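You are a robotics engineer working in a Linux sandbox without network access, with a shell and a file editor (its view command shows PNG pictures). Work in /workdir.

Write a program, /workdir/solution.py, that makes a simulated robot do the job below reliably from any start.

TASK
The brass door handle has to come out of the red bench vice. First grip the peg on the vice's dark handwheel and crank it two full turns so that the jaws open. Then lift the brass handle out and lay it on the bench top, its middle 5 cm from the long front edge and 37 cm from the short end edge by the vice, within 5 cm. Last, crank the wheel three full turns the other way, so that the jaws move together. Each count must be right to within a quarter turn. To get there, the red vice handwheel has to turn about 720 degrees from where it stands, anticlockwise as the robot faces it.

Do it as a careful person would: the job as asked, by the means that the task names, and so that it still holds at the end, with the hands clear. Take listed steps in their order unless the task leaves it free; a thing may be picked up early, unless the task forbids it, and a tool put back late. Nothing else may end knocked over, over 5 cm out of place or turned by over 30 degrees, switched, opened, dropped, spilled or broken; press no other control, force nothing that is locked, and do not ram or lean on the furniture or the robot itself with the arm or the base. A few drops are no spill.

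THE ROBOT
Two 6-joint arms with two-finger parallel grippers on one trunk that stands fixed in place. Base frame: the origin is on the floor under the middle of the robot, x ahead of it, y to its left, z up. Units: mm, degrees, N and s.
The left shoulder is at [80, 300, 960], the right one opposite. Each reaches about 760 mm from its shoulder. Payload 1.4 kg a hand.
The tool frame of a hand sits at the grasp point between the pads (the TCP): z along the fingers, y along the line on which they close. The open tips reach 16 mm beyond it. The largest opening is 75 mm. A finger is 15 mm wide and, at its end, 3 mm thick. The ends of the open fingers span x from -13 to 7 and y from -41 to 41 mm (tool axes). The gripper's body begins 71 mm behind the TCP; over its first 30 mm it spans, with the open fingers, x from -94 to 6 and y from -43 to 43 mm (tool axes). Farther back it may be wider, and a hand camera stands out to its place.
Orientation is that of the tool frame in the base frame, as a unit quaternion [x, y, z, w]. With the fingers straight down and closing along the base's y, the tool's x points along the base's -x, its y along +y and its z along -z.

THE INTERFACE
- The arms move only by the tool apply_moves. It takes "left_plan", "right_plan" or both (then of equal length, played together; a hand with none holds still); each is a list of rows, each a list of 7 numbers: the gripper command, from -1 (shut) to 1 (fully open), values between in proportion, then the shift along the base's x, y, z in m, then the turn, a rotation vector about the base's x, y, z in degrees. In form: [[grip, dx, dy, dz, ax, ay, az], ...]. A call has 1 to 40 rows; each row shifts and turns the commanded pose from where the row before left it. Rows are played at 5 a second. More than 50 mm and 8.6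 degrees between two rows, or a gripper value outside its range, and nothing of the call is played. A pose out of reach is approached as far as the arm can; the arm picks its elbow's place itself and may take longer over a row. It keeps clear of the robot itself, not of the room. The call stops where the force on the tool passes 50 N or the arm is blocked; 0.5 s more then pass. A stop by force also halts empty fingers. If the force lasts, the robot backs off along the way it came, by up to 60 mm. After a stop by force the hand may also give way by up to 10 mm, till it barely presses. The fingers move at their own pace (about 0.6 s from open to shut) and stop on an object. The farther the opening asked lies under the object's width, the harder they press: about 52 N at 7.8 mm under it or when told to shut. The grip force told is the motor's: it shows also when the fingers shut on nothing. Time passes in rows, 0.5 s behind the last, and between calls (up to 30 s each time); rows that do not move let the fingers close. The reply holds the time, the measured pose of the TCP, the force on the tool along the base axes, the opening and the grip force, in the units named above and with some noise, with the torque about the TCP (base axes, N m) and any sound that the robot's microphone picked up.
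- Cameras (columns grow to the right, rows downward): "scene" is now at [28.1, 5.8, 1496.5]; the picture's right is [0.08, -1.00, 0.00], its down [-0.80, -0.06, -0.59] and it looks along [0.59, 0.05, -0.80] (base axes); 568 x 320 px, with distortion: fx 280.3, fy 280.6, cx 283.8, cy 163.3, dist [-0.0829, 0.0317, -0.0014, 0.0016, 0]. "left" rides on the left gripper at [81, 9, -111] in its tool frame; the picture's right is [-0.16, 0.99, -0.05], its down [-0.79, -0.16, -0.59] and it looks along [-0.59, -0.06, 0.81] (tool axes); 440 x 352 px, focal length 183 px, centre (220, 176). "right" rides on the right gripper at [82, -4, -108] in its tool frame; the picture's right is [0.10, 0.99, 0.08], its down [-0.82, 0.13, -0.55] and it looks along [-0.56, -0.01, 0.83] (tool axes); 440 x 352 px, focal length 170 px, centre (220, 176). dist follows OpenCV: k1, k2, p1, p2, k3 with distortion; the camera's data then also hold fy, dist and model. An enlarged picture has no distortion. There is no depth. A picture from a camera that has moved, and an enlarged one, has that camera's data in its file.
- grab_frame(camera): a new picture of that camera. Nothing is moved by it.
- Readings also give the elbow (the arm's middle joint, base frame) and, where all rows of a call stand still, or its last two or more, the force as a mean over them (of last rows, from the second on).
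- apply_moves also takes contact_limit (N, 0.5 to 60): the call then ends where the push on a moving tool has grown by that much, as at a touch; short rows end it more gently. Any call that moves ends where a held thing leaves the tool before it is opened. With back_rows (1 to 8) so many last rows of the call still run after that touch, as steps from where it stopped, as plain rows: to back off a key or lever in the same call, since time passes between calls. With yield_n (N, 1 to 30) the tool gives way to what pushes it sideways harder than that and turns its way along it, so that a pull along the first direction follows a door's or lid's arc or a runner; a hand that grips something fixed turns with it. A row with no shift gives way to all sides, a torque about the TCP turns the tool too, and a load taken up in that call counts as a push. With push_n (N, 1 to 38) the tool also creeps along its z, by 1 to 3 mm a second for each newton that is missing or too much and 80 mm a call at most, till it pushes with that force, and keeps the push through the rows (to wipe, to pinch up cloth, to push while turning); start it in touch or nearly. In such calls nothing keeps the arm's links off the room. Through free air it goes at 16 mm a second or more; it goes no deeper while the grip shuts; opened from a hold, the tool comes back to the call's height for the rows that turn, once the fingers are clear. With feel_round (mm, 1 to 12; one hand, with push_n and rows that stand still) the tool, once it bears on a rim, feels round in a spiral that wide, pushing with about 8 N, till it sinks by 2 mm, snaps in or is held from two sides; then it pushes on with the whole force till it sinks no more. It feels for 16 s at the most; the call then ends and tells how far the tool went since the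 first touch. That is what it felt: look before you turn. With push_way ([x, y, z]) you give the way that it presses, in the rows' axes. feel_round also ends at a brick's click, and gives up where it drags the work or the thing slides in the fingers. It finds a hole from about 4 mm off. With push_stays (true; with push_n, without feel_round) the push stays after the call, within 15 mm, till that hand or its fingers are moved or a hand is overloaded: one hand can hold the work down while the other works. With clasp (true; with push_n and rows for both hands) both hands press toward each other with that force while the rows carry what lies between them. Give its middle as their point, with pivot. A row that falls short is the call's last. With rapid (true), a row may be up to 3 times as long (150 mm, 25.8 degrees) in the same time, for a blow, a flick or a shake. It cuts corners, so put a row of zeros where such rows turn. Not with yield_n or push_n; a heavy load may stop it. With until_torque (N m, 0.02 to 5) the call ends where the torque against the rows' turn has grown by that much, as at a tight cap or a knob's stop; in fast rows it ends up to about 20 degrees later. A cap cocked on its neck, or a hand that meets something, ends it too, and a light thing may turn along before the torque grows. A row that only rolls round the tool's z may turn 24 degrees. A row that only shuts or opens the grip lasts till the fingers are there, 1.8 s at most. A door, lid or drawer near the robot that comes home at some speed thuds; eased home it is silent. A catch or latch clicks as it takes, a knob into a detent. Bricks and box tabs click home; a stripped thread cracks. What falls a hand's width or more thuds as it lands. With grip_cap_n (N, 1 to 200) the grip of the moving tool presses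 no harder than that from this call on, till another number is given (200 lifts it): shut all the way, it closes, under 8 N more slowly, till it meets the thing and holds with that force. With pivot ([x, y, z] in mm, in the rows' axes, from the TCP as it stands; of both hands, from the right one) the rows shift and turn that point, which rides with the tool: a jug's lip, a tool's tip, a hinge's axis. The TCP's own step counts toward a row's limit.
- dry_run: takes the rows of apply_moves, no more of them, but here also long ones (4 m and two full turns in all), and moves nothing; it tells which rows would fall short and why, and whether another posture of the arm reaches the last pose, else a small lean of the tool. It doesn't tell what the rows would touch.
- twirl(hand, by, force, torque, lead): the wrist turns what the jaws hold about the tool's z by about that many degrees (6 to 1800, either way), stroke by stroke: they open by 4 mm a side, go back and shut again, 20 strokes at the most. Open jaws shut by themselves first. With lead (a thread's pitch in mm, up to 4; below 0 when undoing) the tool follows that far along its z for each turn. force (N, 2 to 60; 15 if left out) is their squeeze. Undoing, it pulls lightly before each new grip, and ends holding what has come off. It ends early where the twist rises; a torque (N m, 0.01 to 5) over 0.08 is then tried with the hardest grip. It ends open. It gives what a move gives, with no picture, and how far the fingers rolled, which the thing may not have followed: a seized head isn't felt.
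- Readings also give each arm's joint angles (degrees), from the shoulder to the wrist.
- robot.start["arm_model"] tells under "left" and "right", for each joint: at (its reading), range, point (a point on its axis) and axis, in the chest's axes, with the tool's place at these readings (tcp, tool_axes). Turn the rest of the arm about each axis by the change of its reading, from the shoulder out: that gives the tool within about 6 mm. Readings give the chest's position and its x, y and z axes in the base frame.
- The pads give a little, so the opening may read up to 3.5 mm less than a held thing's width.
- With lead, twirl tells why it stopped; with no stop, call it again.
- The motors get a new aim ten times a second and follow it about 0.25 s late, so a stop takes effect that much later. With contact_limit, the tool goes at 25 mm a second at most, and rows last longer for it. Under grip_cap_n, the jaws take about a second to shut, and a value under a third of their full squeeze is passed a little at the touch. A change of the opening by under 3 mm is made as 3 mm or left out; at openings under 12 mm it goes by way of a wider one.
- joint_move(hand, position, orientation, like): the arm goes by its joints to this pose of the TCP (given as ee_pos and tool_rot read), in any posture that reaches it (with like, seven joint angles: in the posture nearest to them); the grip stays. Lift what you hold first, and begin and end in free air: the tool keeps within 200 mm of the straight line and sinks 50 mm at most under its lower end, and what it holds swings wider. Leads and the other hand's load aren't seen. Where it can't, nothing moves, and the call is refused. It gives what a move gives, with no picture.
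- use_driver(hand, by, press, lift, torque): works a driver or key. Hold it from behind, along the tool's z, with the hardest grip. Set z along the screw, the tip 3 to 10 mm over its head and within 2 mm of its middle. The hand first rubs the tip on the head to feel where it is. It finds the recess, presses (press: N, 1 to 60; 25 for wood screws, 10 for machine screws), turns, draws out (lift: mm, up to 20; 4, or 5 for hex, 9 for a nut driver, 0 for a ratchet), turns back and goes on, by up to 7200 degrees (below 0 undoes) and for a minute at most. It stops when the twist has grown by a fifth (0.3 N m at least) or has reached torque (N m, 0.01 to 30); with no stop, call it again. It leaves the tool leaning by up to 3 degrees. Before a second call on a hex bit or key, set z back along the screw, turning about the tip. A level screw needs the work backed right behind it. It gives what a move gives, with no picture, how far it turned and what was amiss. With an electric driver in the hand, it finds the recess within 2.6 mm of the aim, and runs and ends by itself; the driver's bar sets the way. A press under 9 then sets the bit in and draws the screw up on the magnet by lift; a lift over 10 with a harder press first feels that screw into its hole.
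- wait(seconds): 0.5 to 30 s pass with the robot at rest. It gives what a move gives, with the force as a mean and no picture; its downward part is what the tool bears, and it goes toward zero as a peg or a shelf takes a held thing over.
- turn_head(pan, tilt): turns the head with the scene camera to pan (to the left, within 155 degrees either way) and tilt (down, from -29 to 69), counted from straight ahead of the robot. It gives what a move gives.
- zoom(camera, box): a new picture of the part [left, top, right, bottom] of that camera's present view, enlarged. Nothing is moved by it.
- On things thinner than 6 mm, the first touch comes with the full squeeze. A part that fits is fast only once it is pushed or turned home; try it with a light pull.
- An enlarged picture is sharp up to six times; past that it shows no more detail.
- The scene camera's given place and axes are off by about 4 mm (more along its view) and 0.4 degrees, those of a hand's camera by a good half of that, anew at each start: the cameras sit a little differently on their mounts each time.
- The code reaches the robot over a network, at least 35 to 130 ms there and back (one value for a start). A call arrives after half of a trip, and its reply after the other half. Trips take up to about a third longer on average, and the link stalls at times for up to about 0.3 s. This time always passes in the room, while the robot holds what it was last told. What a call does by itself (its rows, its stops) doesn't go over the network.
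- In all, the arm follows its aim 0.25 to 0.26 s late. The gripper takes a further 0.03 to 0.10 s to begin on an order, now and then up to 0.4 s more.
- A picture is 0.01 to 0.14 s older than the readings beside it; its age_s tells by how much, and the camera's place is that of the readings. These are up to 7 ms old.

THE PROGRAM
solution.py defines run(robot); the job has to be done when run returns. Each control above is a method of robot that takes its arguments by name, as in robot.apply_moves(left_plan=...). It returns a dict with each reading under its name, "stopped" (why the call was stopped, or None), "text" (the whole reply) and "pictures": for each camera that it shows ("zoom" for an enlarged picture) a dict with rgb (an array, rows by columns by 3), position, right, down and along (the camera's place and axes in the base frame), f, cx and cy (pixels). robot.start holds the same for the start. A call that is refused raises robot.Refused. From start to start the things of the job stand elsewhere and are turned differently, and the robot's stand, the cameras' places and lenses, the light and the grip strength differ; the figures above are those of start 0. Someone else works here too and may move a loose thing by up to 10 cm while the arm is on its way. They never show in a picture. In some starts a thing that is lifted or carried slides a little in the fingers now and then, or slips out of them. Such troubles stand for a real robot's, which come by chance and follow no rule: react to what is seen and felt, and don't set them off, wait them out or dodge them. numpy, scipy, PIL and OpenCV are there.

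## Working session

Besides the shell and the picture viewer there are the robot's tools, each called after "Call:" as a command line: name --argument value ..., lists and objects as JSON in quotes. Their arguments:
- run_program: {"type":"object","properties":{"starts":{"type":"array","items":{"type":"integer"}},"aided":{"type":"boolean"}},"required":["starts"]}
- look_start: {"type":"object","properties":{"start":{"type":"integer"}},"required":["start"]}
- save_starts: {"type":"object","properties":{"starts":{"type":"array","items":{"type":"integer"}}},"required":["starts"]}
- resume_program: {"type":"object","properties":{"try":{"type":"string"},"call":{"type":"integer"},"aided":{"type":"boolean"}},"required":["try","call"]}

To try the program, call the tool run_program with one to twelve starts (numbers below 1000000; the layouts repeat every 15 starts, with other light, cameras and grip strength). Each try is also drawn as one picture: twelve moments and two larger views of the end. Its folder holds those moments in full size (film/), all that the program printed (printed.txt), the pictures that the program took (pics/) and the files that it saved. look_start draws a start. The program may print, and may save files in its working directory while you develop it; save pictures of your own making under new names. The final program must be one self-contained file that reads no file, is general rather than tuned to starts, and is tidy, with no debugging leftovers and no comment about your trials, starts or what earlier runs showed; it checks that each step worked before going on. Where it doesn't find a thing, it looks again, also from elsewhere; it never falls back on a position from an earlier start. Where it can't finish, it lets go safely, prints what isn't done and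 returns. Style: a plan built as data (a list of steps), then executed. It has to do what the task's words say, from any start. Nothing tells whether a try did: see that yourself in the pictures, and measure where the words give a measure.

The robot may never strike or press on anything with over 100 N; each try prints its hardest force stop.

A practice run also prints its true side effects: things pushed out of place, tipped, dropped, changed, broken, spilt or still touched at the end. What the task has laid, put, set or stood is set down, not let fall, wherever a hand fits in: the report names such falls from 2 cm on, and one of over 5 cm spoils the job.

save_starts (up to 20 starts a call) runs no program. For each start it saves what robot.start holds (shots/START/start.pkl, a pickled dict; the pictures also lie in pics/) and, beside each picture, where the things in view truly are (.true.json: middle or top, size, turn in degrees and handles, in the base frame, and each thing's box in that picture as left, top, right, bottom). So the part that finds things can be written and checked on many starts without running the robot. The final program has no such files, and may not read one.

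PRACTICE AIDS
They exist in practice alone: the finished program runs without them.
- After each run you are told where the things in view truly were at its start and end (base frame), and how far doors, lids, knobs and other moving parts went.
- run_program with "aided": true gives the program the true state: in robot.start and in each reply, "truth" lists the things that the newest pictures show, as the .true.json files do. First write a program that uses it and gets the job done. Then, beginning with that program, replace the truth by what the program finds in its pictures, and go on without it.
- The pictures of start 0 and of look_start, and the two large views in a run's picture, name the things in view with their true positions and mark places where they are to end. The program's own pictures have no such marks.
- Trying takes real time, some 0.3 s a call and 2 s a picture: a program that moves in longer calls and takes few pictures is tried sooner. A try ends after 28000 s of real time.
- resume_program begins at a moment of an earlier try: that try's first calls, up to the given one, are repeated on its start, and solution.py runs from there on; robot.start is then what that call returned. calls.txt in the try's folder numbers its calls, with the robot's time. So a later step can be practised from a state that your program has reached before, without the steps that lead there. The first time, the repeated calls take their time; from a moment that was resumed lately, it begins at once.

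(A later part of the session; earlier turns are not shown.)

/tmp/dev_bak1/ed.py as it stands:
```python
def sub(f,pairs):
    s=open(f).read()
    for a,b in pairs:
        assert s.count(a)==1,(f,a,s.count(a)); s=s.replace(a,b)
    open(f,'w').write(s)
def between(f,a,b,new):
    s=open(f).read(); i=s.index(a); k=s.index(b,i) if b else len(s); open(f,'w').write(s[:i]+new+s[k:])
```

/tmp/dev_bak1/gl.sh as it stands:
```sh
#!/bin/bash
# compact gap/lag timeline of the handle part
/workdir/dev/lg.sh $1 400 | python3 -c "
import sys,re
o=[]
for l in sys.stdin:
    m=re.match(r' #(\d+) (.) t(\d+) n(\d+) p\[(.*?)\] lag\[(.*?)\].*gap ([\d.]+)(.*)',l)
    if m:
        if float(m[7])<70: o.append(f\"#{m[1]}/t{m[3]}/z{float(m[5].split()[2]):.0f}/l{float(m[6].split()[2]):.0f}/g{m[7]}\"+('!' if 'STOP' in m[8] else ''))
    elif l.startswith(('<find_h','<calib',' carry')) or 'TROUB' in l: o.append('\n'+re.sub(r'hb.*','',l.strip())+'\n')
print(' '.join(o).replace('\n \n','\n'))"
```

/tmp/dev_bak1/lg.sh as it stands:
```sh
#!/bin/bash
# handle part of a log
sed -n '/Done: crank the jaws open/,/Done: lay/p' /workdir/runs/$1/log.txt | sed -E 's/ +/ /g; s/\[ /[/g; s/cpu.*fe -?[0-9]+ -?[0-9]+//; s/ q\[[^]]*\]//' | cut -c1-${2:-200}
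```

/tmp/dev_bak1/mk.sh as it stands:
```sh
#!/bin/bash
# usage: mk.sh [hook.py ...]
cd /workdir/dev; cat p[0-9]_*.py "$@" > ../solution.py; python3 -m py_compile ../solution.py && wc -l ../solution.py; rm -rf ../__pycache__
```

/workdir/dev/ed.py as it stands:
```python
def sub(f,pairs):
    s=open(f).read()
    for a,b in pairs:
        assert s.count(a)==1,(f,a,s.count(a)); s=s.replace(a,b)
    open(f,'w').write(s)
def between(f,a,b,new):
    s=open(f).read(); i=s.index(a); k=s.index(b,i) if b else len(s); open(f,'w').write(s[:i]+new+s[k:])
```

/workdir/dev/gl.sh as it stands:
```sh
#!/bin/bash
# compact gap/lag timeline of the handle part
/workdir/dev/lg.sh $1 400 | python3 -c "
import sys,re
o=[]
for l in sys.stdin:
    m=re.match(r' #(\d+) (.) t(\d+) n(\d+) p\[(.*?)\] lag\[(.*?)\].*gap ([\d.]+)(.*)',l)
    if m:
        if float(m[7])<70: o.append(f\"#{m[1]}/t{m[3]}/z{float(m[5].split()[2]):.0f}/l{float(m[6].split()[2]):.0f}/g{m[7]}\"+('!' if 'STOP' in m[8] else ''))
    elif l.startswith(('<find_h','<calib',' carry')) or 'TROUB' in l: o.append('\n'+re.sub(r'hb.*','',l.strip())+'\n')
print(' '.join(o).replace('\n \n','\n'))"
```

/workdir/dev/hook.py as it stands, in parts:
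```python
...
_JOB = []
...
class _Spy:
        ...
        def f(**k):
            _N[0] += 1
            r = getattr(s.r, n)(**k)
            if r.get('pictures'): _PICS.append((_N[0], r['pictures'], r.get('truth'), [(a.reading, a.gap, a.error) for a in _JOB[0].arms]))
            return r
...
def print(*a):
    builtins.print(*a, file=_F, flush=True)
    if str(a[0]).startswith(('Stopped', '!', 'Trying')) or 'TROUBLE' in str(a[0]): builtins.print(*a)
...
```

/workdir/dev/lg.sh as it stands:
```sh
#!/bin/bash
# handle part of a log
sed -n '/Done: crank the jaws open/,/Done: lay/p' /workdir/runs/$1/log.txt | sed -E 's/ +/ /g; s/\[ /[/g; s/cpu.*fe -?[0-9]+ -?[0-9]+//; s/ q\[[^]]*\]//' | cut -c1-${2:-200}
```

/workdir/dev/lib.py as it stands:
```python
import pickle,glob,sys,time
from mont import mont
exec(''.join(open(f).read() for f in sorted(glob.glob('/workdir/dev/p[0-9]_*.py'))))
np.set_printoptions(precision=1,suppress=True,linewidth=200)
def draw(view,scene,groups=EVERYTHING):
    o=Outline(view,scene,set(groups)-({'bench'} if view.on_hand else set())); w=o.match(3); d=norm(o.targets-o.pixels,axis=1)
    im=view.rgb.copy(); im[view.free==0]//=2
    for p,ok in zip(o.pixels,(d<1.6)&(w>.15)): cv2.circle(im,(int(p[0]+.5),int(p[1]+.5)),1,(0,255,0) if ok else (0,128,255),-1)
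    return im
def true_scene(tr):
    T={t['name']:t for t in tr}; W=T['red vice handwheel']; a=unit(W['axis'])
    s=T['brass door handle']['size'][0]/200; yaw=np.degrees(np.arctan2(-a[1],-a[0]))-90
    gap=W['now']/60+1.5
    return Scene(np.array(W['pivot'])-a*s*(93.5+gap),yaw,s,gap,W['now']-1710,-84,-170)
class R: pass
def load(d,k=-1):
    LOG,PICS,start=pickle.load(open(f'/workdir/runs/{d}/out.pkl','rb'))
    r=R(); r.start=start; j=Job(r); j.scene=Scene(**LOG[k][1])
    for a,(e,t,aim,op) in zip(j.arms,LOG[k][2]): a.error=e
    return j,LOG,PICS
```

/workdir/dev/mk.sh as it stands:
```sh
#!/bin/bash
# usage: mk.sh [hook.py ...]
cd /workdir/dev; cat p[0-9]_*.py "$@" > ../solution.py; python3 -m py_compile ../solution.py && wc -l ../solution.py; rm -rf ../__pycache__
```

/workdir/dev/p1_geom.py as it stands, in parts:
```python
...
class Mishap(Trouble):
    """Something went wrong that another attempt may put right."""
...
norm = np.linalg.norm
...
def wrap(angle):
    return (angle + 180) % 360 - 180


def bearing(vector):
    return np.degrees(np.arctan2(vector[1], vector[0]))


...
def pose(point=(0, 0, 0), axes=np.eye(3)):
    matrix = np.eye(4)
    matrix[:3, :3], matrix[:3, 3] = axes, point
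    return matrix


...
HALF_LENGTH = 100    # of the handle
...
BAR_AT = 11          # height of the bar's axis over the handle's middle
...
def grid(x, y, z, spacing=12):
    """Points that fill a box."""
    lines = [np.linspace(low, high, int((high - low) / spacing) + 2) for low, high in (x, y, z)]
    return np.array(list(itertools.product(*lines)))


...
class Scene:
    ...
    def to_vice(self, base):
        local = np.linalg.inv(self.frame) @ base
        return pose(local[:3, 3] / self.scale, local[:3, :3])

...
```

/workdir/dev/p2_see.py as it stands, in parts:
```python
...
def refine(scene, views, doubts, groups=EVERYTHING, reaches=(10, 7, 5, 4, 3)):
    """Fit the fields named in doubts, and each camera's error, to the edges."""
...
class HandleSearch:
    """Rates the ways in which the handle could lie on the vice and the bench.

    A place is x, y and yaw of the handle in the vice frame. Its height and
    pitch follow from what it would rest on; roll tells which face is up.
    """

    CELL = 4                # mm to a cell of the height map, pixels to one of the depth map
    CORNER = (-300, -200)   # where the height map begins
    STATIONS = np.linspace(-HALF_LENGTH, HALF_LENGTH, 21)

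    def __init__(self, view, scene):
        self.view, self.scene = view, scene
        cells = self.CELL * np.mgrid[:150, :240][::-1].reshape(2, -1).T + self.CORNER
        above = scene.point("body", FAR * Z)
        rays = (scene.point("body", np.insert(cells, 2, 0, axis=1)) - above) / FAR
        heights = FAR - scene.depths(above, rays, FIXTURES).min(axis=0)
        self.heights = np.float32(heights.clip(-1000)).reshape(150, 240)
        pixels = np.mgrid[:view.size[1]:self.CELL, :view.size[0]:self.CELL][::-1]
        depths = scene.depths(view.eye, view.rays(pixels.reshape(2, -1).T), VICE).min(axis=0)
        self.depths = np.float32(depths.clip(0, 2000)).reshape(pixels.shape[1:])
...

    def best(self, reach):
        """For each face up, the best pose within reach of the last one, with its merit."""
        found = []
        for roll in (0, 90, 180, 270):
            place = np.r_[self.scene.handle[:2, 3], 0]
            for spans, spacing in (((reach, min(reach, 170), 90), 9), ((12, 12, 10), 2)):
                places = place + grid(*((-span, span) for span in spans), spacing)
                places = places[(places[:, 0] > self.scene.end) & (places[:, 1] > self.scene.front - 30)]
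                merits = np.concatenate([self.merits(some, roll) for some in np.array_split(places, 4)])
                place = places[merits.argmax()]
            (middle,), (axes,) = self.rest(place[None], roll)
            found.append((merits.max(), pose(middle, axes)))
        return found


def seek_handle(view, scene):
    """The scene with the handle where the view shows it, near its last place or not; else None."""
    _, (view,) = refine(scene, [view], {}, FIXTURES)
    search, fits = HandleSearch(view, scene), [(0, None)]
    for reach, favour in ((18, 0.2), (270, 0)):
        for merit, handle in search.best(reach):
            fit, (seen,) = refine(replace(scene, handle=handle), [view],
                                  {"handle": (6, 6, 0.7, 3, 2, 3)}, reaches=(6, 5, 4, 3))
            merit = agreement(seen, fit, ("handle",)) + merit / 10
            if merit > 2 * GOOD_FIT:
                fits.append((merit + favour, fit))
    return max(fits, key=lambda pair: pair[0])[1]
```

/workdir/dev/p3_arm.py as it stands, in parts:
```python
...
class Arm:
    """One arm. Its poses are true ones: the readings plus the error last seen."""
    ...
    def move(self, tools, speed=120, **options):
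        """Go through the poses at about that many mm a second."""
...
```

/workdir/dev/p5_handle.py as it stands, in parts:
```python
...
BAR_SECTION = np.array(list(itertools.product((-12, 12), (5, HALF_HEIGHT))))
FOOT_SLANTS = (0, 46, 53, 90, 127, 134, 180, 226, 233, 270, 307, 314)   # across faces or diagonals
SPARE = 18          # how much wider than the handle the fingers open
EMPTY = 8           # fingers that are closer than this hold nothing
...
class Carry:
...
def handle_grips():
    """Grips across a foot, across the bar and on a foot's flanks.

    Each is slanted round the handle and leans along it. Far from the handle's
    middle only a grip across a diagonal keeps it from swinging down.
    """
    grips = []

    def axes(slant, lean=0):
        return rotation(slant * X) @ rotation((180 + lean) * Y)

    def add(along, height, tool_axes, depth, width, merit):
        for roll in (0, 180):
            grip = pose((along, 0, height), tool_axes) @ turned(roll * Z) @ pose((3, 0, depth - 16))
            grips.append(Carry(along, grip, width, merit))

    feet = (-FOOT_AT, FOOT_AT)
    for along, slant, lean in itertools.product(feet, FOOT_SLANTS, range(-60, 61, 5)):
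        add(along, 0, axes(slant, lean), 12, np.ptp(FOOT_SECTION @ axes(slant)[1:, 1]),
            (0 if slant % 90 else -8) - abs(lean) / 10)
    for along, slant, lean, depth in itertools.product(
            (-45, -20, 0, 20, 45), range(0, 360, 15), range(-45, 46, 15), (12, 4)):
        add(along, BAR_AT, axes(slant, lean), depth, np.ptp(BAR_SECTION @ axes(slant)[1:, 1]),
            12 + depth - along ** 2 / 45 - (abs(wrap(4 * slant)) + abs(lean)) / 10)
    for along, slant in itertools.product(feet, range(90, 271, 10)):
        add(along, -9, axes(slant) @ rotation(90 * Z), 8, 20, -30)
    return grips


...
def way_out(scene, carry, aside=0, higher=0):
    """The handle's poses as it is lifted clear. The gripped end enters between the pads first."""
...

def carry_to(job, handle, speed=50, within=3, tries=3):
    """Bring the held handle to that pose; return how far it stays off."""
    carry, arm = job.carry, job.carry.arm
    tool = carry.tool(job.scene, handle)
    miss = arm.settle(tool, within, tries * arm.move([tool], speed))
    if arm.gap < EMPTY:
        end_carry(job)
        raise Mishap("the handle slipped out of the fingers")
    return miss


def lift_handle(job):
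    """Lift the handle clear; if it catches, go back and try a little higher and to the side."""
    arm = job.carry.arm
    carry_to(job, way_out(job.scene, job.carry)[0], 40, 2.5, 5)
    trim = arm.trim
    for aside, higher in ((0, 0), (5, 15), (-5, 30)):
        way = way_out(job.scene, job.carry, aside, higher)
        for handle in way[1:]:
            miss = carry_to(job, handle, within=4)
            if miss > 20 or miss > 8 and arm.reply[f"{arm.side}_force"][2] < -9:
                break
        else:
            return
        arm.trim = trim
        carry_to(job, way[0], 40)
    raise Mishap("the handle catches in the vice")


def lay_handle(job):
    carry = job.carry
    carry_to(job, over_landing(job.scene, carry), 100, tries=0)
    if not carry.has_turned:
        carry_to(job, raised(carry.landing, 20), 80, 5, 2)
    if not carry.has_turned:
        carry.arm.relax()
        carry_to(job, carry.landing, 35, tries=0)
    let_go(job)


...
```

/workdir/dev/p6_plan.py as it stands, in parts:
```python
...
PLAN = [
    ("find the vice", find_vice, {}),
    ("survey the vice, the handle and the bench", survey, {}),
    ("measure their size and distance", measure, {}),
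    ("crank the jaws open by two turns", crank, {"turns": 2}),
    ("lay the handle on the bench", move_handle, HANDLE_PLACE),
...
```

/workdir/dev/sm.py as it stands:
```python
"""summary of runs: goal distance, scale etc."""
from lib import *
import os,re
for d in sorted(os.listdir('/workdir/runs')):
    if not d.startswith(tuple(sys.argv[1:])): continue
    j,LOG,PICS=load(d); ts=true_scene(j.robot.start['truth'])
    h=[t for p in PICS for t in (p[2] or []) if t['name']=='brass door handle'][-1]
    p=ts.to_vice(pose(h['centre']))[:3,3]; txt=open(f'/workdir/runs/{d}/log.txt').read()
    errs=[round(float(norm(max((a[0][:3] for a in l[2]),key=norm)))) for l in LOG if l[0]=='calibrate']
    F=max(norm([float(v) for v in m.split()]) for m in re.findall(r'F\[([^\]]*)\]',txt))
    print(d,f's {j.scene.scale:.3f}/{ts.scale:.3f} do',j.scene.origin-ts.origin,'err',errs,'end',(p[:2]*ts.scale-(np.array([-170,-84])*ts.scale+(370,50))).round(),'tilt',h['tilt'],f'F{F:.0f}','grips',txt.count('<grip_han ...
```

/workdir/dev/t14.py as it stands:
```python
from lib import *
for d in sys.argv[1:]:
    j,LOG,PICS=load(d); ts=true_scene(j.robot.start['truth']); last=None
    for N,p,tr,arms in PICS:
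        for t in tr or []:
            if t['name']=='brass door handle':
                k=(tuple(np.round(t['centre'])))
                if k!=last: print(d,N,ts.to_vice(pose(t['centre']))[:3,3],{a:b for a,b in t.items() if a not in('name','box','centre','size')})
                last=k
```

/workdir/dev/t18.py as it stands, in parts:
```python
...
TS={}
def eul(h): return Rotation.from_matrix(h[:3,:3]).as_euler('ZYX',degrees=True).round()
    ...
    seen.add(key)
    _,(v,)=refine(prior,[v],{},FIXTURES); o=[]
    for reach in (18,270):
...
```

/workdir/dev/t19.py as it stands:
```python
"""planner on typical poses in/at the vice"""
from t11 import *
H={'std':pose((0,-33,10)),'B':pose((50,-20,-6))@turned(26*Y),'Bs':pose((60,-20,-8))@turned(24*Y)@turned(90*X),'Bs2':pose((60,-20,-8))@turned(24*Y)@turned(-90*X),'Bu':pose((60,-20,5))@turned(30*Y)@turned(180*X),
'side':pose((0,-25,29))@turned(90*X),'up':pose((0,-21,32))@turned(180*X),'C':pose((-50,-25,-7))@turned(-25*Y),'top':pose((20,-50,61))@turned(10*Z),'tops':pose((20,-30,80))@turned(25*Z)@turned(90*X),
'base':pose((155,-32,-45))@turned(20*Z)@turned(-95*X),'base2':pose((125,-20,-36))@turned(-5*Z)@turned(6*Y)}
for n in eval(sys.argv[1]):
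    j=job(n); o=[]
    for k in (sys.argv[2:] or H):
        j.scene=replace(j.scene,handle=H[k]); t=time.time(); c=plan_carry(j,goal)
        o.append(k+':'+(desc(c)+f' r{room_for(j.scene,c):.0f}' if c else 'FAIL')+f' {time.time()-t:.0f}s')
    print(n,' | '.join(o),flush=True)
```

```bash
cd /workdir/dev && python3 - <<'E'
from ed import *
sub('p2_see.py',[('''    def best(self, reach):
        """For each face up, the best pose within reach of the last one, with its merit."""''','''    def best(self, stages):
        """For each face up, the best pose round the last one, with its merit."""'''),
('''            place = np.r_[self.scene.handle[:2, 3], 0]
            for spans, spacing in (((reach, min(reach, 170), 90), 9), ((12, 12, 10), 2)):
                places = place + grid(*((-span, span) for span in spans), spacing)
''','''            place = np.r_[self.scene.handle[:2, 3], bearing(self.scene.handle[:, 0])]
            for spans, spacing in stages:
                places = place + grid(*((-span, span) for span in spans), spacing)
                places[:, 2] = wrap(2 * places[:, 2]) / 2       # its two ends are alike
'''),
('''    STATIONS = np.linspace(-HALF_LENGTH, HALF_LENGTH, 21)
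''','''    STATIONS = np.linspace(-HALF_LENGTH, HALF_LENGTH, 21)
    NEARBY = [((4, 16, 1), 2)]                                  # spans of the place, and spacing
    ALL_ROUND = [((270, 170, 90), 9), ((12, 12, 10), 2)]
'''),
('''    for reach, favour in ((18, 0.2), (270, 0)):
        for merit, handle in search.best(reach):''','''    for stages, favour in ((search.NEARBY, 0.15), (search.ALL_ROUND, 0)):
        for merit, handle in search.best(stages):''')])
s=open('t18.py').read()
s=s.replace(".best(reach)",".best(HandleSearch.NEARBY if reach==18 else HandleSearch.ALL_ROUND)")
i=s.index("    _,(v,)=refine(prior")
s=s[:i]+"""    f=seek_handle(v,prior)
    print(d[9:],N,f"e{norm(f.handle[:3,3]-TS[d].to_vice(pose(H['centre']))[:3,3]) if H else -1:.0f} r{eul(f.handle)[2]:.0f}" if f else 'none',f"t{H and H['tilt']}",flush=True)
"""
open('t18.py','w').write(s)
E
(python3 t18.py 019_start3 022 > a.txt &  python3 t18.py 019_start4 018 015_start13 015_start27 021_start38 > b.txt; wait); cat a.txt b.txt | tr '\n' ';'
```

```text
31 43 e1 r0 t0;31 74 e2 r-2 t0;32 43 e2 r0 t0;32 69 none t101;32 84 e3 r-89 t101;32 95 e3 r-88 t101;33 49 e1 r1 t0;33 84 e2 r-3 t0;34 47 e1 r0 t0;34 79 e1 r-3 t0;35 43 e1 r-1 t0;35 68 e4 r-83 t90;36 46 e2 r1 t0;36 77 e3 r-87 t90;37 46 e1 r-0 t0;37 72 e1 r2 t26;37 87 e2 r1 t26;38 43 e1 r-0 t0;38 72 none t26;38 101 e4 r-0 t26;39 45 e1 r-0 t0;39 78 e3 r-2 t0;13 46 e2 r1 t0;13 77 e1 r-3 t28;13 117 e3 r-2 t0;27 46 e2 r1 t0;27 84 e2 r-86 t90;32 45 e1 r0 t0;32 83 e3 r-3 t0;38 43 e1 r-0 t0;38 77 e2 r-3 t0;13 36 e2 r1 t0;13 66 none t180;13 106 e2 r179 t180;27 38 e0 r1 t0;27 68 e5 r91 t101;27 83 e3 r179 t101;27 109 e2 r93 t90;27 45 e1 r1 t0;27 76 e3 r-90 t101;29 65 e2 r1 t0;29 97 e2 r-2 t0;9 52 e1 r0 t0;9 85 e3 r-3 t0;40 51 e1 r-1 t0;44 70 e2 r1 t0;44 99 e2 r-1 t0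;45 46 e1 r-2 t0;45 77 e3 r-4 t0;45 124 e3 r-4 t0;38 43 e1 r-0 t0;
```

```bash
cd /workdir/dev && cat > drop.py <<'E'
# ===== DEV: deliberate drops to test the recovery =====
_rng = [None]; _left = [3]; _count = [None]
del PLAN[5:]
ATTEMPTS = 7
_play3 = Arm.play
def _play4(self, steps, **o):
    job = _JOB[0]
    if _rng[0] is None: _rng[0] = np.random.default_rng(int(abs(job.wide.eye).sum() * 100) + SEED)
    r = _play3(self, steps, **o)
    if job.carry and _left[0]:
        h = job.scene.to_vice(self.tool) @ np.linalg.inv(job.carry.grip)
        if _count[0] is None: _count[0] = job.scene.handle[0, 3] + _rng[0].uniform(0.1, 0.9) ** 1.3 * (200 - job.scene.handle[0, 3])
        if (h[0, 3] - _count[0]) * np.sign(200 - job.scene.handle[0, 3]) > -5 and h[2, 3] > -30:
            _left[0] -= 1; _count[0] = None; soft = _rng[0].random() < .6
            print('! drop', 'soft' if soft else 'open', h[:3, 3].round())
            if soft:
                _play3(self, [np.zeros(6)] * 10, grip_cap_n=float(_rng[0].uniform(1, 6)))
            else:
                self.opening = self.gap + 5; _play3(self, [np.zeros(6)] * 4)
            self.opening = 0; r = _play3(self, [np.zeros(6)] * 5, grip_cap_n=200)
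    return r
Arm.play = _play4
SEED = 1
E
./mk.sh hook.py drop.py
```

```text
1500 ../solution.py
```

Call:
run_program --starts '[0,4,5,7,12,14]' --aided true

```text
start 0: the program ran to its end; ended at 244 s after 127 calls; force stops 0; side effects: none; picture: runs/023_start0/film.png
truly, at the start (base frame, mm): red vice handwheel middle [553.0, 79.0, 945.0], turned to 1740.0 degrees (shut 0.0, open 3600.0); brass door handle middle [660.0, 91.0, 952.0], turned 94.0 degrees; main bench top [1091.0, -810.0, 882.0], turned -86.0 degrees; red vice jaw middle [650.0, 91.0, 960.0], slid to 29.0 (shut 0.0, open 60.0)
truly, at the end (base frame, mm): red vice handwheel middle [541.0, 78.0, 945.0], turned to 2456.3 degrees (shut 0.0, open 3600.0); brass door handle middle [657.0, -105.0, 896.0], turned 95.0 degrees; main bench top [1091.0, -810.0, 882.0], turned -86.0 degrees
truly, parts that move: red vice handwheel turns from 0 (shut) to 3600 (open) degrees: 1740 at the start, 1740 to 2456.3 on the way, 2456.3 at the end; red vice jaw slides from 0 (shut) to 60 (open) mm: 29 at the start, 29 to 40.9 on the way, 40.9 at the end; spanners drawer slides from 0 (shut) to 340 (open) mm: 0 at the start, 0 to 0 on the way, 0 at the end; skate wheel bearing slides from 0 (shut) to 7 (open) mm: 0 at the start, 0 to 0 on the way, 0 at the end; second skate wheel bearing slides from 0 (shut) to 7 (open) mm: 0 at the start, 0 to 0 on the way, 0 at the end; screwdrivers drawer slides from 0 (shut) to 340 (open) mm: 0 at the start, 0 to 0 on the way, 0 at the end
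! drop soft [202. -28. -14.]
! drop open [201. -31.  -7.]
! drop soft [199. -29.  -1.]
<lay_handle> TROUBLE the handle slipped out of the fingers
Trying again: the handle slipped out of the fingers

start 4: the program ran to its end; ended at 220 s after 121 calls; force stops 0; side effects: none; picture: runs/023_start4/film.png
truly, at the start (base frame, mm): red vice handwheel middle [649.0, 16.0, 966.0], turned to 1740.0 degrees (shut 0.0, open 3600.0); brass door handle middle [729.0, -60.0, 973.0], turned 44.0 degrees; screwdrivers drawer middle [295.0, -595.0, 765.0], slid to 0.0 (shut 0.0, open 346.0); spanners drawer middle [672.0, -231.0, 765.0], slid to 0.0 (shut 0.0, open 346.0); skate wheel middle [629.0, -552.0, 914.0], turned 63.0 degrees; second skate wheel bearing middle [629.0, -552.0, 930.0], slid to 0.0 (shut 0.0, open 7.0)
truly, at the end (base frame, mm): red vice handwheel middle [641.0, 25.0, 966.0], turned to 2460.3 degrees (shut 0.0, open 3600.0); brass door handle middle [576.0, -186.0, 919.0], turned 45.0 degrees; main bench top [307.0, -985.0, 902.0], turned -136.0 degrees; screwdrivers drawer middle [295.0, -595.0, 765.0], slid to 0.0 (shut 0.0, open 346.0); second skate wheel bearing middle [629.0, -552.0, 930.0], slid to 0.0 (shut 0.0, open 7.0); skate wheel middle [629.0, -552.0, 914.0], turned 63.0 degrees; large bicycle sprocket middle [505.0, -751.0, 910.0], turned 44.0 degrees; small bicycle sprocket middle [425.0, -800.0, 910.0], turned 44.0 degrees; skate wheel bearing middle [711.0, -476.0, 930.0], slid to 0.0 (shut 0.0, open 7.0); skate wheel middle [711.0, -476.0, 914.0], turned 96.0 degrees; rechargeable cell middle [272.0, -868.0, 913.0], turned -136.0 degrees; alkaline cell middle [295.0, -892.0, 913.0], turned -136.0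 degrees; cell tray middle [258.0, -905.0, 909.0], turned -136.0 degrees
truly, parts that move: red vice handwheel turns from 0 (shut) to 3600 (open) degrees: 1740 at the start, 1738.2 to 2460.4 on the way, 2460.3 at the end; screwdrivers drawer slides from 0 (shut) to 346 (open) mm: 0 at the start, 0 to 0 on the way, 0 at the end; spanners drawer slides from 0 (shut) to 346 (open) mm: 0 at the start, 0 to 0 on the way, 0 at the end; second skate wheel bearing slides from 0 (shut) to 7 (open) mm: 0 at the start, 0 to 0 on the way, 0 at the end; skate wheel bearing slides from 0 (shut) to 7 (open) mm: 0 at the start, 0 to 0 on the way, 0 at the end; red vice jaw slides from 0 (shut) to 61 (open) mm: 29.5 at the start, 29.5 to 41.7 on the way, 41.7 at the end
<lift_handle> TROUBLE the handle slipped out of the fingers
Trying again: the handle slipped out of the fingers
! drop soft [ 83. -20.  32.]
! drop soft [165. -22.  11.]
! drop soft [155. -19.  12.]

start 5: the program ran to its end; ended at 297 s after 178 calls; force stops 0; side effects: none; picture: runs/023_start5/film.png
truly, at the start (base frame, mm): red vice handwheel middle [563.0, 124.0, 954.0], turned to 1740.0 degrees (shut 0.0, open 3600.0); brass door handle middle [673.0, 118.0, 961.0], turned 84.0 degrees; main bench top [943.0, -864.0, 890.0], turned -96.0 degrees; red vice jaw middle [663.0, 119.0, 969.0], slid to 29.6 (shut 0.0, open 61.0); screwdrivers drawer middle [683.0, -573.0, 752.0], slid to 0.0 (shut 0.0, open 347.0); spanners drawer middle [739.0, -51.0, 752.0], slid to 0.0 (shut 0.0, open 347.0)
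truly, at the end (base frame, mm): red vice handwheel middle [551.0, 125.0, 952.0], turned to 2438.4 degrees (shut 0.0, open 3600.0); brass door handle middle [625.0, -71.0, 904.0], turned 84.0 degrees; main bench top [943.0, -864.0, 890.0], turned -96.0 degrees
truly, parts that move: red vice handwheel turns from 0 (shut) to 3600 (open) degrees: 1740 at the start, 1740 to 2438.5 on the way, 2438.4 at the end; red vice jaw slides from 0 (shut) to 61 (open) mm: 29.6 at the start, 29.6 to 41.4 on the way, 41.4 at the end; screwdrivers drawer slides from 0 (shut) to 347 (open) mm: 0 at the start, 0 to 0 on the way, 0 at the end; spanners drawer slides from 0 (shut) to 347 (open) mm: 0 at the start, 0 to 0 on the way, 0 at the end
! drop soft [ 45. -18.  26.]
! drop open [ 43. -19.  37.]
! drop open [ 39. -18.  62.]
<lift_handle> TROUBLE the handle slipped out of the fingers
Trying again: the handle slipped out of the fingers
<lift_handle> TROUBLE the handle catches in the vice
Trying again: the handle catches in the vice

start 7: the program ran to its end; ended at 205 s after 108 calls; force stops 0; side effects: none; picture: runs/023_start7/film.png
truly, at the start (base frame, mm): red vice handwheel middle [625.0, 58.0, 953.0], turned to 1740.0 degrees (shut 0.0, open 3600.0); brass door handle middle [712.0, -5.0, 960.0], turned 51.0 degrees; main bench top [419.0, -961.0, 890.0], turned -129.0 degrees; screwdrivers drawer middle [357.0, -583.0, 755.0], slid to 0.0 (shut 0.0, open 340.0); skate wheel middle [663.0, -505.0, 902.0], turned 57.0 degrees; second skate wheel bearing middle [663.0, -505.0, 917.0], slid to 0.0 (shut 0.0, open 7.0); spanners drawer middle [678.0, -180.0, 755.0], slid to 0.0 (shut 0.0, open 340.0); red vice jaw middle [704.0, 1.0, 967.0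], slid to 29.0 (shut 0.0, open 60.0); skate wheel middle [735.0, -432.0, 902.0], turned 0.0 degrees; skate wheel bearing middle [735.0, -432.0, 917.0], slid to 0.0 (shut 0.0, open 7.0)
truly, at the end (base frame, mm): red vice handwheel middle [615.0, 66.0, 952.0], turned to 2457.6 degrees (shut 0.0, open 3600.0); brass door handle middle [572.0, -156.0, 907.0], turned 51.0 degrees; main bench top [419.0, -961.0, 890.0], turned -129.0 degrees; screwdrivers drawer middle [357.0, -583.0, 755.0], slid to 0.0 (shut 0.0, open 340.0); second skate wheel bearing middle [663.0, -505.0, 917.0], slid to 0.0 (shut 0.0, open 7.0); skate wheel middle [663.0, -505.0, 902.0], turned 57.0 degrees; small bicycle sprocket middle [511.0, -765.0, 897.0], turned 51.0 degrees; large bicycle sprocket middle [582.0, -707.0, 897.0], turned 51.0 degrees; rechargeable cell middle [370.0, -852.0, 901.0], turned -129.0 degrees; alkaline cell middle [395.0, -871.0, 901.0], turned -129.0 degrees; skate wheel bearing middle [735.0, -432.0, 917.0], slid to 0.0 (shut 0.0, open 7.0); skate wheel middle [735.0, -432.0, 902.0], turned 0.0 degrees; cell tray middle [361.0, -889.0, 897.0], turned -129.0 degrees
truly, parts that move: red vice handwheel turns from 0 (shut) to 3600 (open) degrees: 1740 at the start, 1739.8 to 2457.6 on the way, 2457.6 at the end; screwdrivers drawer slides from 0 (shut) to 340 (open) mm: 0 at the start, 0 to 0 on the way, 0 at the end; second skate wheel bearing slides from 0 (shut) to 7 (open) mm: 0 at the start, 0 to 0 on the way, 0 at the end; spanners drawer slides from 0 (shut) to 340 (open) mm: 0 at the start, 0 to 0 on the way, 0 at the end; red vice jaw slides from 0 (shut) to 60 (open) mm: 29 at the start, 29 to 41 on the way, 41 at the end; skate wheel bearing slides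 from 0 (shut) to 7 (open) mm: 0 at the start, 0 to 0 on the way, 0 at the end
! drop soft [165. -21.  -3.]
! drop open [162. -22.   5.]
! drop soft [157. -20.  15.]
<lift_handle> TROUBLE the handle slipped out of the fingers
Trying again: the handle slipped out of the fingers

start 12: the program ran to its end; ended at 169 s after 86 calls; force stops 0; side effects: none; picture: runs/023_start12/film.png
truly, at the start (base frame, mm): red vice handwheel middle [609.0, -79.0, 939.0], turned to 1740.0 degrees (shut 0.0, open 3600.0); brass door handle middle [679.0, -159.0, 946.0], turned 38.0 degrees; main bench top [178.0, -1025.0, 876.0], turned -142.0 degrees; spanners drawer middle [608.0, -323.0, 741.0], slid to 0.0 (shut 0.0, open 340.0); screwdrivers drawer middle [204.0, -643.0, 741.0], slid to 0.0 (shut 0.0, open 340.0); skate wheel middle [521.0, -624.0, 888.0], turned 108.0 degrees; second skate wheel bearing middle [521.0, -624.0, 903.0], slid to 0.0 (shut 0.0, open 7.0); red vice jaw middle [674.0, -153.0, 953.0], slid to 29.0 (shut 0.0, open 60.0); skate wheel middle [608.0, -572.0, 888.0], turned 5.0 degrees; skate wheel bearing middle [608.0, -572.0, 903.0], slid to 0.0 (shut 0.0, open 7.0)
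truly, at the end (base frame, mm): red vice handwheel middle [602.0, -70.0, 938.0], turned to 2455.0 degrees (shut 0.0, open 3600.0); brass door handle middle [518.0, -282.0, 893.0], turned 40.0 degrees; main bench top [178.0, -1025.0, 876.0], turned -142.0 degrees; second skate wheel bearing middle [521.0, -624.0, 903.0], slid to 0.0 (shut 0.0, open 7.0); skate wheel middle [521.0, -624.0, 888.0], turned 108.0 degrees; screwdrivers drawer middle [204.0, -643.0, 741.0], slid to 0.0 (shut 0.0, open 340.0); skate wheel bearing middle [608.0, -572.0, 903.0], slid to 0.0 (shut 0.0, open 7.0); large bicycle sprocket middle [394.0, -815.0, 883.0], turned 38.0 degrees; skate wheel middle [608.0, -572.0, 888.0], turned 5.0 degrees; small bicycle sprocket middle [311.0, -855.0, 883.0], turned 38.0 degrees; rechargeable cell middle [155.0, -907.0, 887.0], turned -142.0 degrees
truly, parts that move: red vice handwheel turns from 0 (shut) to 3600 (open) degrees: 1740 at the start, 1739.8 to 2455 on the way, 2455 at the end; spanners drawer slides from 0 (shut) to 340 (open) mm: 0 at the start, 0 to 0 on the way, 0 at the end; screwdrivers drawer slides from 0 (shut) to 340 (open) mm: 0 at the start, 0 to 0 on the way, 0 at the end; second skate wheel bearing slides from 0 (shut) to 7 (open) mm: 0 at the start, 0 to 0 on the way, 0 at the end; red vice jaw slides from 0 (shut) to 60 (open) mm: 29 at the start, 29 to 40.9 on the way, 40.9 at the end; skate wheel bearing slides from 0 (shut) to 7 (open) mm: 0 at the start, 0 to 0 on the way, 0 at the end
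! drop soft [ 34. -17.  20.]
! drop soft [ 86. -21.  56.]
! drop soft [123. -22.  61.]

start 14: the program ran to its end; ended at 226 s after 121 calls; force stops 0; side effects: none; picture: runs/023_start14/film.png
truly, at the start (base frame, mm): red vice handwheel middle [377.0, 510.0, 934.0], turned to 1736.9 degrees (shut 0.0, open 3600.0); brass door handle middle [485.0, 513.0, 941.0], turned 89.0 degrees; red vice jaw middle [474.0, 513.0, 948.0], slid to 28.9 (shut 0.0, open 60.0); screwdrivers drawer middle [550.0, -162.0, 736.0], slid to 0.0 (shut 0.0, open 340.0)
truly, at the end (base frame, mm): 
truly, parts that move: red vice handwheel turns from 0 (shut) to 3600 (open) degrees: 1736.9 at the start, 1736.9 to 2461.1 on the way, 2461.1 at the end; red vice jaw slides from 0 (shut) to 60 (open) mm: 28.9 at the start, 28.9 to 41 on the way, 41 at the end; screwdrivers drawer slides from 0 (shut) to 340 (open) mm: 0 at the start, 0 to 0 on the way, 0 at the end; tapes drawer slides from 0 (shut) to 340 (open) mm: 0 at the start, 0 to 0 on the way, 0 at the end; cell tester slide slides from 0 (shut) to 9 (open) mm: -0 at the start, -0 to -0 on the way, -0 at the end; spanners drawer slides from 0 (shut) to 340 (open) mm: 0 at the start, 0 to 0 on the way, 0 at the end; skate wheel bearing slides from 0 (shut) to 7 (open) mm: 0 at the start, 0 to 0 on the way, 0 at the end; second skate wheel bearing slides from 0 (shut) to 7 (open) mm: 0 at the start, 0 to 0 on the way, 0 at the end
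! drop soft [ 85. -20.  59.]
! drop soft [203. -34.  -6.]
! drop open [199. -32.   4.]
<lay_handle> TROUBLE the handle slipped out of the fingers
Trying again: the handle slipped out of the fingers
```

```bash
cd /workdir/dev && python3 t14.py 023_start{0,4,5,7,14} | sed -E "s/, 'foot_top.*//; s/023_start//; s/[{']//g" | awk '$2>50' | tr '\n' ';'; echo; ./gl.sh 023_start5 | sed -E 's/#[0-9]+\/t[0-9]+\///g' | cut -c1-500 | tail -n +6;  python3 sm.py 023 | cut -d' ' -f1,4-; ./lg.sh 023_start5 200 | sed -n '/slipped/,/catches/p' | sed -n '/<grip_h/,/catches/p' | sed -E 's/ r t[0-9]+//; s/M\[.*\]//' | cut -c1-120 | head -24
```

```text
0 98 [213.6   5.4 -46. ] yaw: 78.0, tilt: 90;0 127 [195.5 -37.4 -46. ] yaw: 95.0, tilt: 90;4 70 [ 48.3 -12.4  -4.9] yaw: 51.0, tilt: 26;4 120 [194.3 -36.7 -43.1] yaw: 45.0, tilt: 0;5 78 [ 49.  -15.   -5.9] yaw: 84.0, tilt: 26;5 145 [ 48.7 -29.8  -4.9] yaw: 82.0, tilt: 26;5 177 [188.7 -46.8 -46.1] yaw: 84.0, tilt: 90;7 86 [169.9   4.6 -43. ] yaw: 39.0, tilt: 0;7 108 [205.  -36.4 -43. ] yaw: 51.0, tilt: 0;14 55 [  0.2 -31.9  10. ] yaw: 89.0, tilt: 0;14 93 [215.6  49.4 -43. ] yaw: 73.0, tilt: 180;
<lift_handle> TROUBLE the handle slipped out of the fingers
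 z1017/l4/g12.2 z1057/l5/g12.2 
<find_handle>  h[49.8 -16.8 -5.9 -2.1 24.6 -0.1] 
carry right 20 25 17 [-50. 61.2 -61.2] [86.6 35.4 -35.4]
<calibrate>  h[48.6 -13.4 -6.1 -1.8 25.3 1.2] 
 z962/l-2/g42.9 z963/l-3/g42.9 z950/l-4/g42.9 z948/l-5/g42.9 z950/l-7/g25.3 z952/l0/g25.3 z953/l2/g25.0 z954/l4/g25.0 z958/l11/g25.0 z960/l17/g26.2 z971/l11/g11.8 z970/l9/g11.8 z971/l18/g11.8 z972/l22/g11.8 z973/l25/g11.8 z973/l28/g11.8 z970/l30/g12.2 z969/l36/g12.2 z969/l41/g12.2 z969/l46/g12.2 z980/l36/g12.2 z986/l26/g12.2 z987/l16/g12.2 z987/l8/g12.2 z981/l-23/g11.8 z980/l-42/g11.8 z979/l-60/g11.8 z977/l-76/g12.2 z971/l-60/g12.2 z971/l-63/g12.2 z970/l-66/g11.8 z971/l-69/g11.8 z971/l-59/g12.2 
<lift_handle> TROUBLE the handle catches in the vice
 z955/l-41/g24.0 z986/l7/g23.4 
<find_handle>  h[49.5 -33.4 -5.8 -2. 24.7 0.1] 
carry right 45 25 -5 [-50. 61.2 -61.2] [86.6 35.4 -35.4]
<calibrate>  h[49.3 -29.3 -5.7 -1.4 25. 0.1] 
 z953/l-2/g61.1 z939/l-3/g61.1 z938/l-4/g61.1 z940/l-6/g25.3 z945/l-1/g25.3 z949/l5/g25.3 z950/l10/g25.3 z951/l14/g25.3 z951/l19/g25.3 z952/l28/g25.3 z956/l36/g25.3 z962/l38/g25.3 z962/l42/g25.3 z954/l48/g25.3 z964/l48/g25.3 z966/l46/g25.3 z967/l44/g25.3 z962/l46/g25.3 z971/l37/g25.3 z974/l22/g25.3 z954/l22/g25.3 z927/l2/g25.3 z926/l-7/g12.2 z925/l-16/g11.8 z924/l-15/g24.0 z974/l7/g24.0 
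<find_handle>  h[189.9 -50.2 -46.1 -83.4 0.3 -0. ] 

023_start0 do [ 0.3 -0.7  4.3] err [3, 5, 4, 4] end [-4. -3.] tilt 90 F16 grips 2 strokes 5 stops 0
023_start12 do [-6.   2.2  7.5] err [7, 7] end [2. 7.] tilt 0 F9 grips 1 strokes 4 stops 0
023_start14 do [-0.2 -2.   2.9] err [14, 15, 2] end [16. 83.] tilt 180 F18 grips 2 strokes 7 stops 0
023_start4 do [-2.7 -3.4  1.2] err [6, 8, 7] end [ 2. -2.] tilt 0 F14 grips 2 strokes 4 stops 1
023_start5 do [ 3.3  5.3 -1.9] err [14, 14, 14, 14] end [ -4. -12.] tilt 90 F37 grips 3 strokes 4 stops 0
023_start7 do [-6.   0.8  8. ] err [5, 5, 5] end [ 5. -2.] tilt 0 F12 grips 2 strokes 4 stops 0
<grip_handle>  h[48.6 -13.4 -6.1 -1.8 25.3 1.2] hb[678. 72.3 942.9] 
 #87 n2 p[667.7 40.1 952.2] lag[-6.7 3.8 0.3 -1.4 1.6 0.8] F[2.8 0.7 -0.7]  gap 25.3 
 #88 n1 p[662. 40.8 953.4] lag[-6.4 3.5 2.3 -1. 1. 1. ] F[-5.3 -4.1 -1.8]  gap 25.0 
 #89 n1 p[661.5 40.7 954. ] lag[-6.6 3.5 4. -0.8 0.8 1. ] F[6.9 3.9 0. ]  gap 25.0 
 #90 n2 p[657. 41.1 957.5] lag[-2.1 3.6 11.3 -0.5 -0.4 0.9] F[4.5 3.9 -2.1]  gap 25.0 
 #91 n1 p[656.8 40.4 959.7] lag[1.4 4.4 16.7 0.4 -2.1 0.8] F[5. 3.3 -1.3]  gap 26.2 
 #92 n1 p[665.7 37.3 971.2] lag[-4.1 8.1 11. 1.1 -0.4 2.1] F[0.2 -1.5 -1.6]  gap 11.8 
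 #93 n1 p[666. 37.4 970.3] lag[-8. 11.1 8.6 1.4 0.6 2.9] F[6.7 2.8 1.5]  gap 11.8 
 #94 n2 p[665.3 37.3 971.3] lag[-7.3 11.2 17.8 1.5 0.3 2.9] F[-1.1 0. -4.5]  gap 11.8 
 #95 n1 p[663.1 37.8 972.4] lag[-8.5 13.8 21.5 1.8 -0.3 3.9] F[-5.3 -2.8 -7. ]  gap 11.8 
 #96 n1 p[663. 37.9 972.7] lag[-10. 16.4 25.1 2.1 -0.6 5. ] F[3.5 1.8 -3.9]  gap 11.8 
 #97 n1 p[662.5 38.2 973. ] lag[-11. 18.7 28.4 2.3 -1.1 5.6] F[-2.2 -0.8 -6.3]  gap 11.8 
 #98 n1 p[664.8 36.4 969.5] lag[-13.5 19.2 30.4 3.9 -0.6 5. ] F[13.2 6.4 -1.9]  gap 12.2 
 #99 n1 p[664. 36.7 968.8] lag[-15.7 21.7 36.1 4.5 -0.6 5.3] F[12.9 5.7 -3.6]  gap 12.2 
 #100 n1 p[663.3 37. 969.1] lag[-17.5 23.9 41.4 5.1 -0.5 5.7] F[14.6 5.4 -5.7]  gap 12.2 
 #101 n1 p[663.2 37.1 969.3] lag[-19.3 26.1 46.5 5.7 -0.5 6.1] F[9.9 4.6 -5.3]  gap 12.2 
 #102 n4 p[649.6 32.6 980.2] lag[-9.7 -6.4 35.6 1.6 0.1 2.5] F[23.1 16.1 -7.3]  gap 12.2 
 #103 n3 p[648.9 30.2 986.5] lag[-3.1 -27.8 25.8 0.1 2.3 -1.3] F[23. 19.9 -8. ]  gap 12.2 
 #104 n3 p[650. 28.1 987.3] lag[2.2 -47.6 16.4 -1.4 4.4 -4.8] F[26.9 24.5 -9. ]  gap 12.2 
 #105 n2 p[650.6 26.4 986.8] lag[7.2 -66.1 7.7 -2.7 6.4 -8. ] F[21.7 25.7 -10.5]  gap 12.2 
 #106 n12 p[653.2 48. 981.3] lag[1.7 -3.8 -23.3 -1.6 2.4 -2. ] F[-14.6 -9.3 2. ]  gap 11.8 
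 #107 n2 p[655.3 47. 980. ] lag[5.8 -8.7 -42.1 -2.1 3.6 -4.1] F[-14.6 -9.8 6.3]  gap 11.8 
 #108 n2 p[656.7 46.7 979. ] lag[9. -13.5 -60.2 -2.5 4.2 -5.7] F[-15.2 -10.3 10.1]  gap 11.8 
 #109 n2 p[657.7 46.1 977. ] lag[11.5 -17.8 -76.4 -2.9 4.9 -7.2] F[-23.4 -14.3 13.7]  gap 12.2 
```

```bash
cd /workdir/dev && ./gl.sh 023_start14 | sed -E 's/#[0-9]+\/t[0-9]+\///g' | cut -c1-400 | tail -n 6; python3 - <<'E'
from ed import *
between('p5_handle.py','def lift_handle(','def lay_handle(','''def lift_handle(job):
    """Lift the handle clear; if it catches, go back a little and try higher and to the side."""
    carry, arm, reached = job.carry, job.carry.arm, 0
    for aside, higher in ((0, 0), (5, 15), (-5, 30)):
        way = way_out(job.scene, carry, aside, higher)
        for reached in range(max(reached - 2, 0), len(way)):
            trim, miss = arm.trim, carry_to(job, way[reached], within=4 if reached else 2.5)
            if miss > 20 or miss > 8 and arm.reply[f"{arm.side}_force"][2] < -9:
                break
        else:
            return
        arm.trim = trim
        arm.move([arm.tool], 50)
        if carry.has_turned:
            break
    raise Mishap("the handle catches in the vice")


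''')
sub('p5_handle.py',[('''            (-45, -20, 0, 20, 45), range(0, 360, 15), range(-45, 46, 15), (12, 4)):
        add(along, BAR_AT, axes(slant, lean), depth, np.ptp(BAR_SECTION @ axes(slant)[1:, 1]),
            12 + depth - along ** 2 / 45 - (abs(wrap(4 * slant)) + abs(lean)) / 10)
''','''            (-45, -20, 0, 20, 45), BAR_SLANTS, range(-50, 51, 10), (12, 4)):
        for slant in {first % 360, -first % 360, 180 - first, 180 + first}:
            add(along, BAR_AT, axes(slant, lean), depth, np.ptp(BAR_SECTION @ axes(slant)[1:, 1]),
                BAR_SLANTS[first] + depth - along ** 2 / 45 - abs(lean) / 10)
'''),
('for along, slant, lean, depth in itertools','for along, first, lean, depth in itertools'),
('''SPARE = 18 ''','''BAR_SLANTS = {0: 12, 15: 8, 27: 9, 35: 3, 45: -25, 60: -20, 75: 3, 90: 12}     # and their merits
SPARE = 18 '''),
('within=3, tries=3):','within=3, tries=4):')])
s=open('drop.py').read()
s=s.replace("if job.carry and _left[0]:","if job.carry and _left[0] and job.carry is not _last[0]:").replace("_left[0] -= 1;","_left[0] -= 1; _last[0] = job.carry;").replace("_count = [None]","_count = [None]; _last = [None]")
s=s.replace("_rng[0].uniform(0.1, 0.9) ** 1.3","_rng[0].uniform(0.1, 0.75)").replace("_play3(self, [np.zeros(6)] * 10, grip_cap_n=float(_rng[0].uniform(1, 6)))","self.opening = self.gap + _rng[0].uniform(0, 3); _play3(self, [np.zeros(6)] * 8)\n                if _rng[0].random() < .6: self.opening = self.gap + 16; _play3(self, [np.zeros(6)] * 4)").replace("self.gap + 5;","self.gap + 16;").replace(", grip_cap_n=200","").replace("SEED = 1","SEED = 2")
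open('drop.py','w').write(s)
E
(python3 t19.py "(0,5,10,14)" B Bs Bs2 base > a.txt & python3 t19.py "(2,4,7,12)"  B Bs Bs2 base > b.txt; wait); cat a.txt b.txt; ./mk.sh hook.py drop.py
```

```text
<find_handle>  h[217.1 48.8 -43.1 -178.1 25.7 0.7] 
carry left 0 26 29 [0. -25.9 96.6] [100. -0. -0.]
<calibrate>  h[216.3 48.2 -43.1 -178. 25.9 -0.1] 
 z938/l-8/g44.0 z931/l-7/g44.0 z897/l-11/g44.0 z896/l-15/g44.1 z896/l-18/g44.1 z895/l-22/g44.1 z894/l-21/g24.9 z895/l-2/g24.9 z901/l6/g24.9 z904/l12/g24.9 z904/l17/g24.9 z906/l22/g24.9 z912/l20/g24.9 z924/l20/g24.9 z932/l12/g24.9 z932/l5/g24.9 z920/l5/g24.9 z896/l1/g24.9 z895/l-8/g24.9 z896/l-9/g36.9 z962/l8/g36.9 
<find_handle>  h[206. -34.2 -43.1 179. -0.5 -0.2] 

0 B:r al20 sl45 le30 fl-1 m-4 r33 12s | Bs:r al20 sl-45 le30 fl-1 m4 r35 8s | Bs2:r al20 sl135 le30 fl-1 m6 r26 9s | base:r al80 sl160 le-0 fl-1 m10 r59 9s
5 B:r al20 sl45 le30 fl-1 m-2 r27 11s | Bs:r al20 sl-45 le30 fl-1 m6 r32 8s | Bs2:r al20 sl135 le30 fl-1 m7 r21 10s | base:r al80 sl160 le-0 fl-1 m11 r63 10s
10 B:r al20 sl35 le30 fl-1 m30 r4 11s | Bs:r al20 sl-45 le30 fl-1 m6 r39 8s | Bs2:r al20 sl135 le30 fl-1 m7 r31 9s | base:r al80 sl160 le-0 fl-1 m11 r65 10s
14 B:l al20 sl15 le30 fl-1 m42 r19 6s | Bs:l al20 sl-75 le10 fl1 m48 r18 5s | Bs2:l al20 sl105 le20 fl1 m49 r20 5s | base:l al0 sl105 le-0 fl-1 m43 r22 5s
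2 B:r al20 sl0 le40 fl-1 m48 r25 5s | Bs:r al20 sl-90 le40 fl-1 m43 r28 5s | Bs2:r al20 sl90 le40 fl-1 m42 r20 6s | base:r al0 sl105 le50 fl-1 m36 r45 6s
4 B:r al20 sl15 le40 fl-1 m43 r37 6s | Bs:r al20 sl-90 le40 fl-1 m44 r17 5s | Bs2:r al0 sl105 le40 fl-1 m31 r32 6s | base:r al0 sl105 le50 fl-1 m37 r32 5s
7 B:r al20 sl15 le40 fl-1 m41 r34 5s | Bs:r al20 sl-90 le40 fl-1 m42 r12 5s | Bs2:r al0 sl105 le40 fl-1 m30 r28 6s | base:r al0 sl105 le50 fl-1 m36 r22 6s
12 B:r al20 sl0 le30 fl-1 m48 r26 5s | Bs:r al20 sl-90 le30 fl-1 m54 r32 4s | Bs2:r al20 sl90 le30 fl-1 m49 r27 5s | base:r al0 sl90 le50 fl-1 m49 r33 5s
1503 ../solution.py
```

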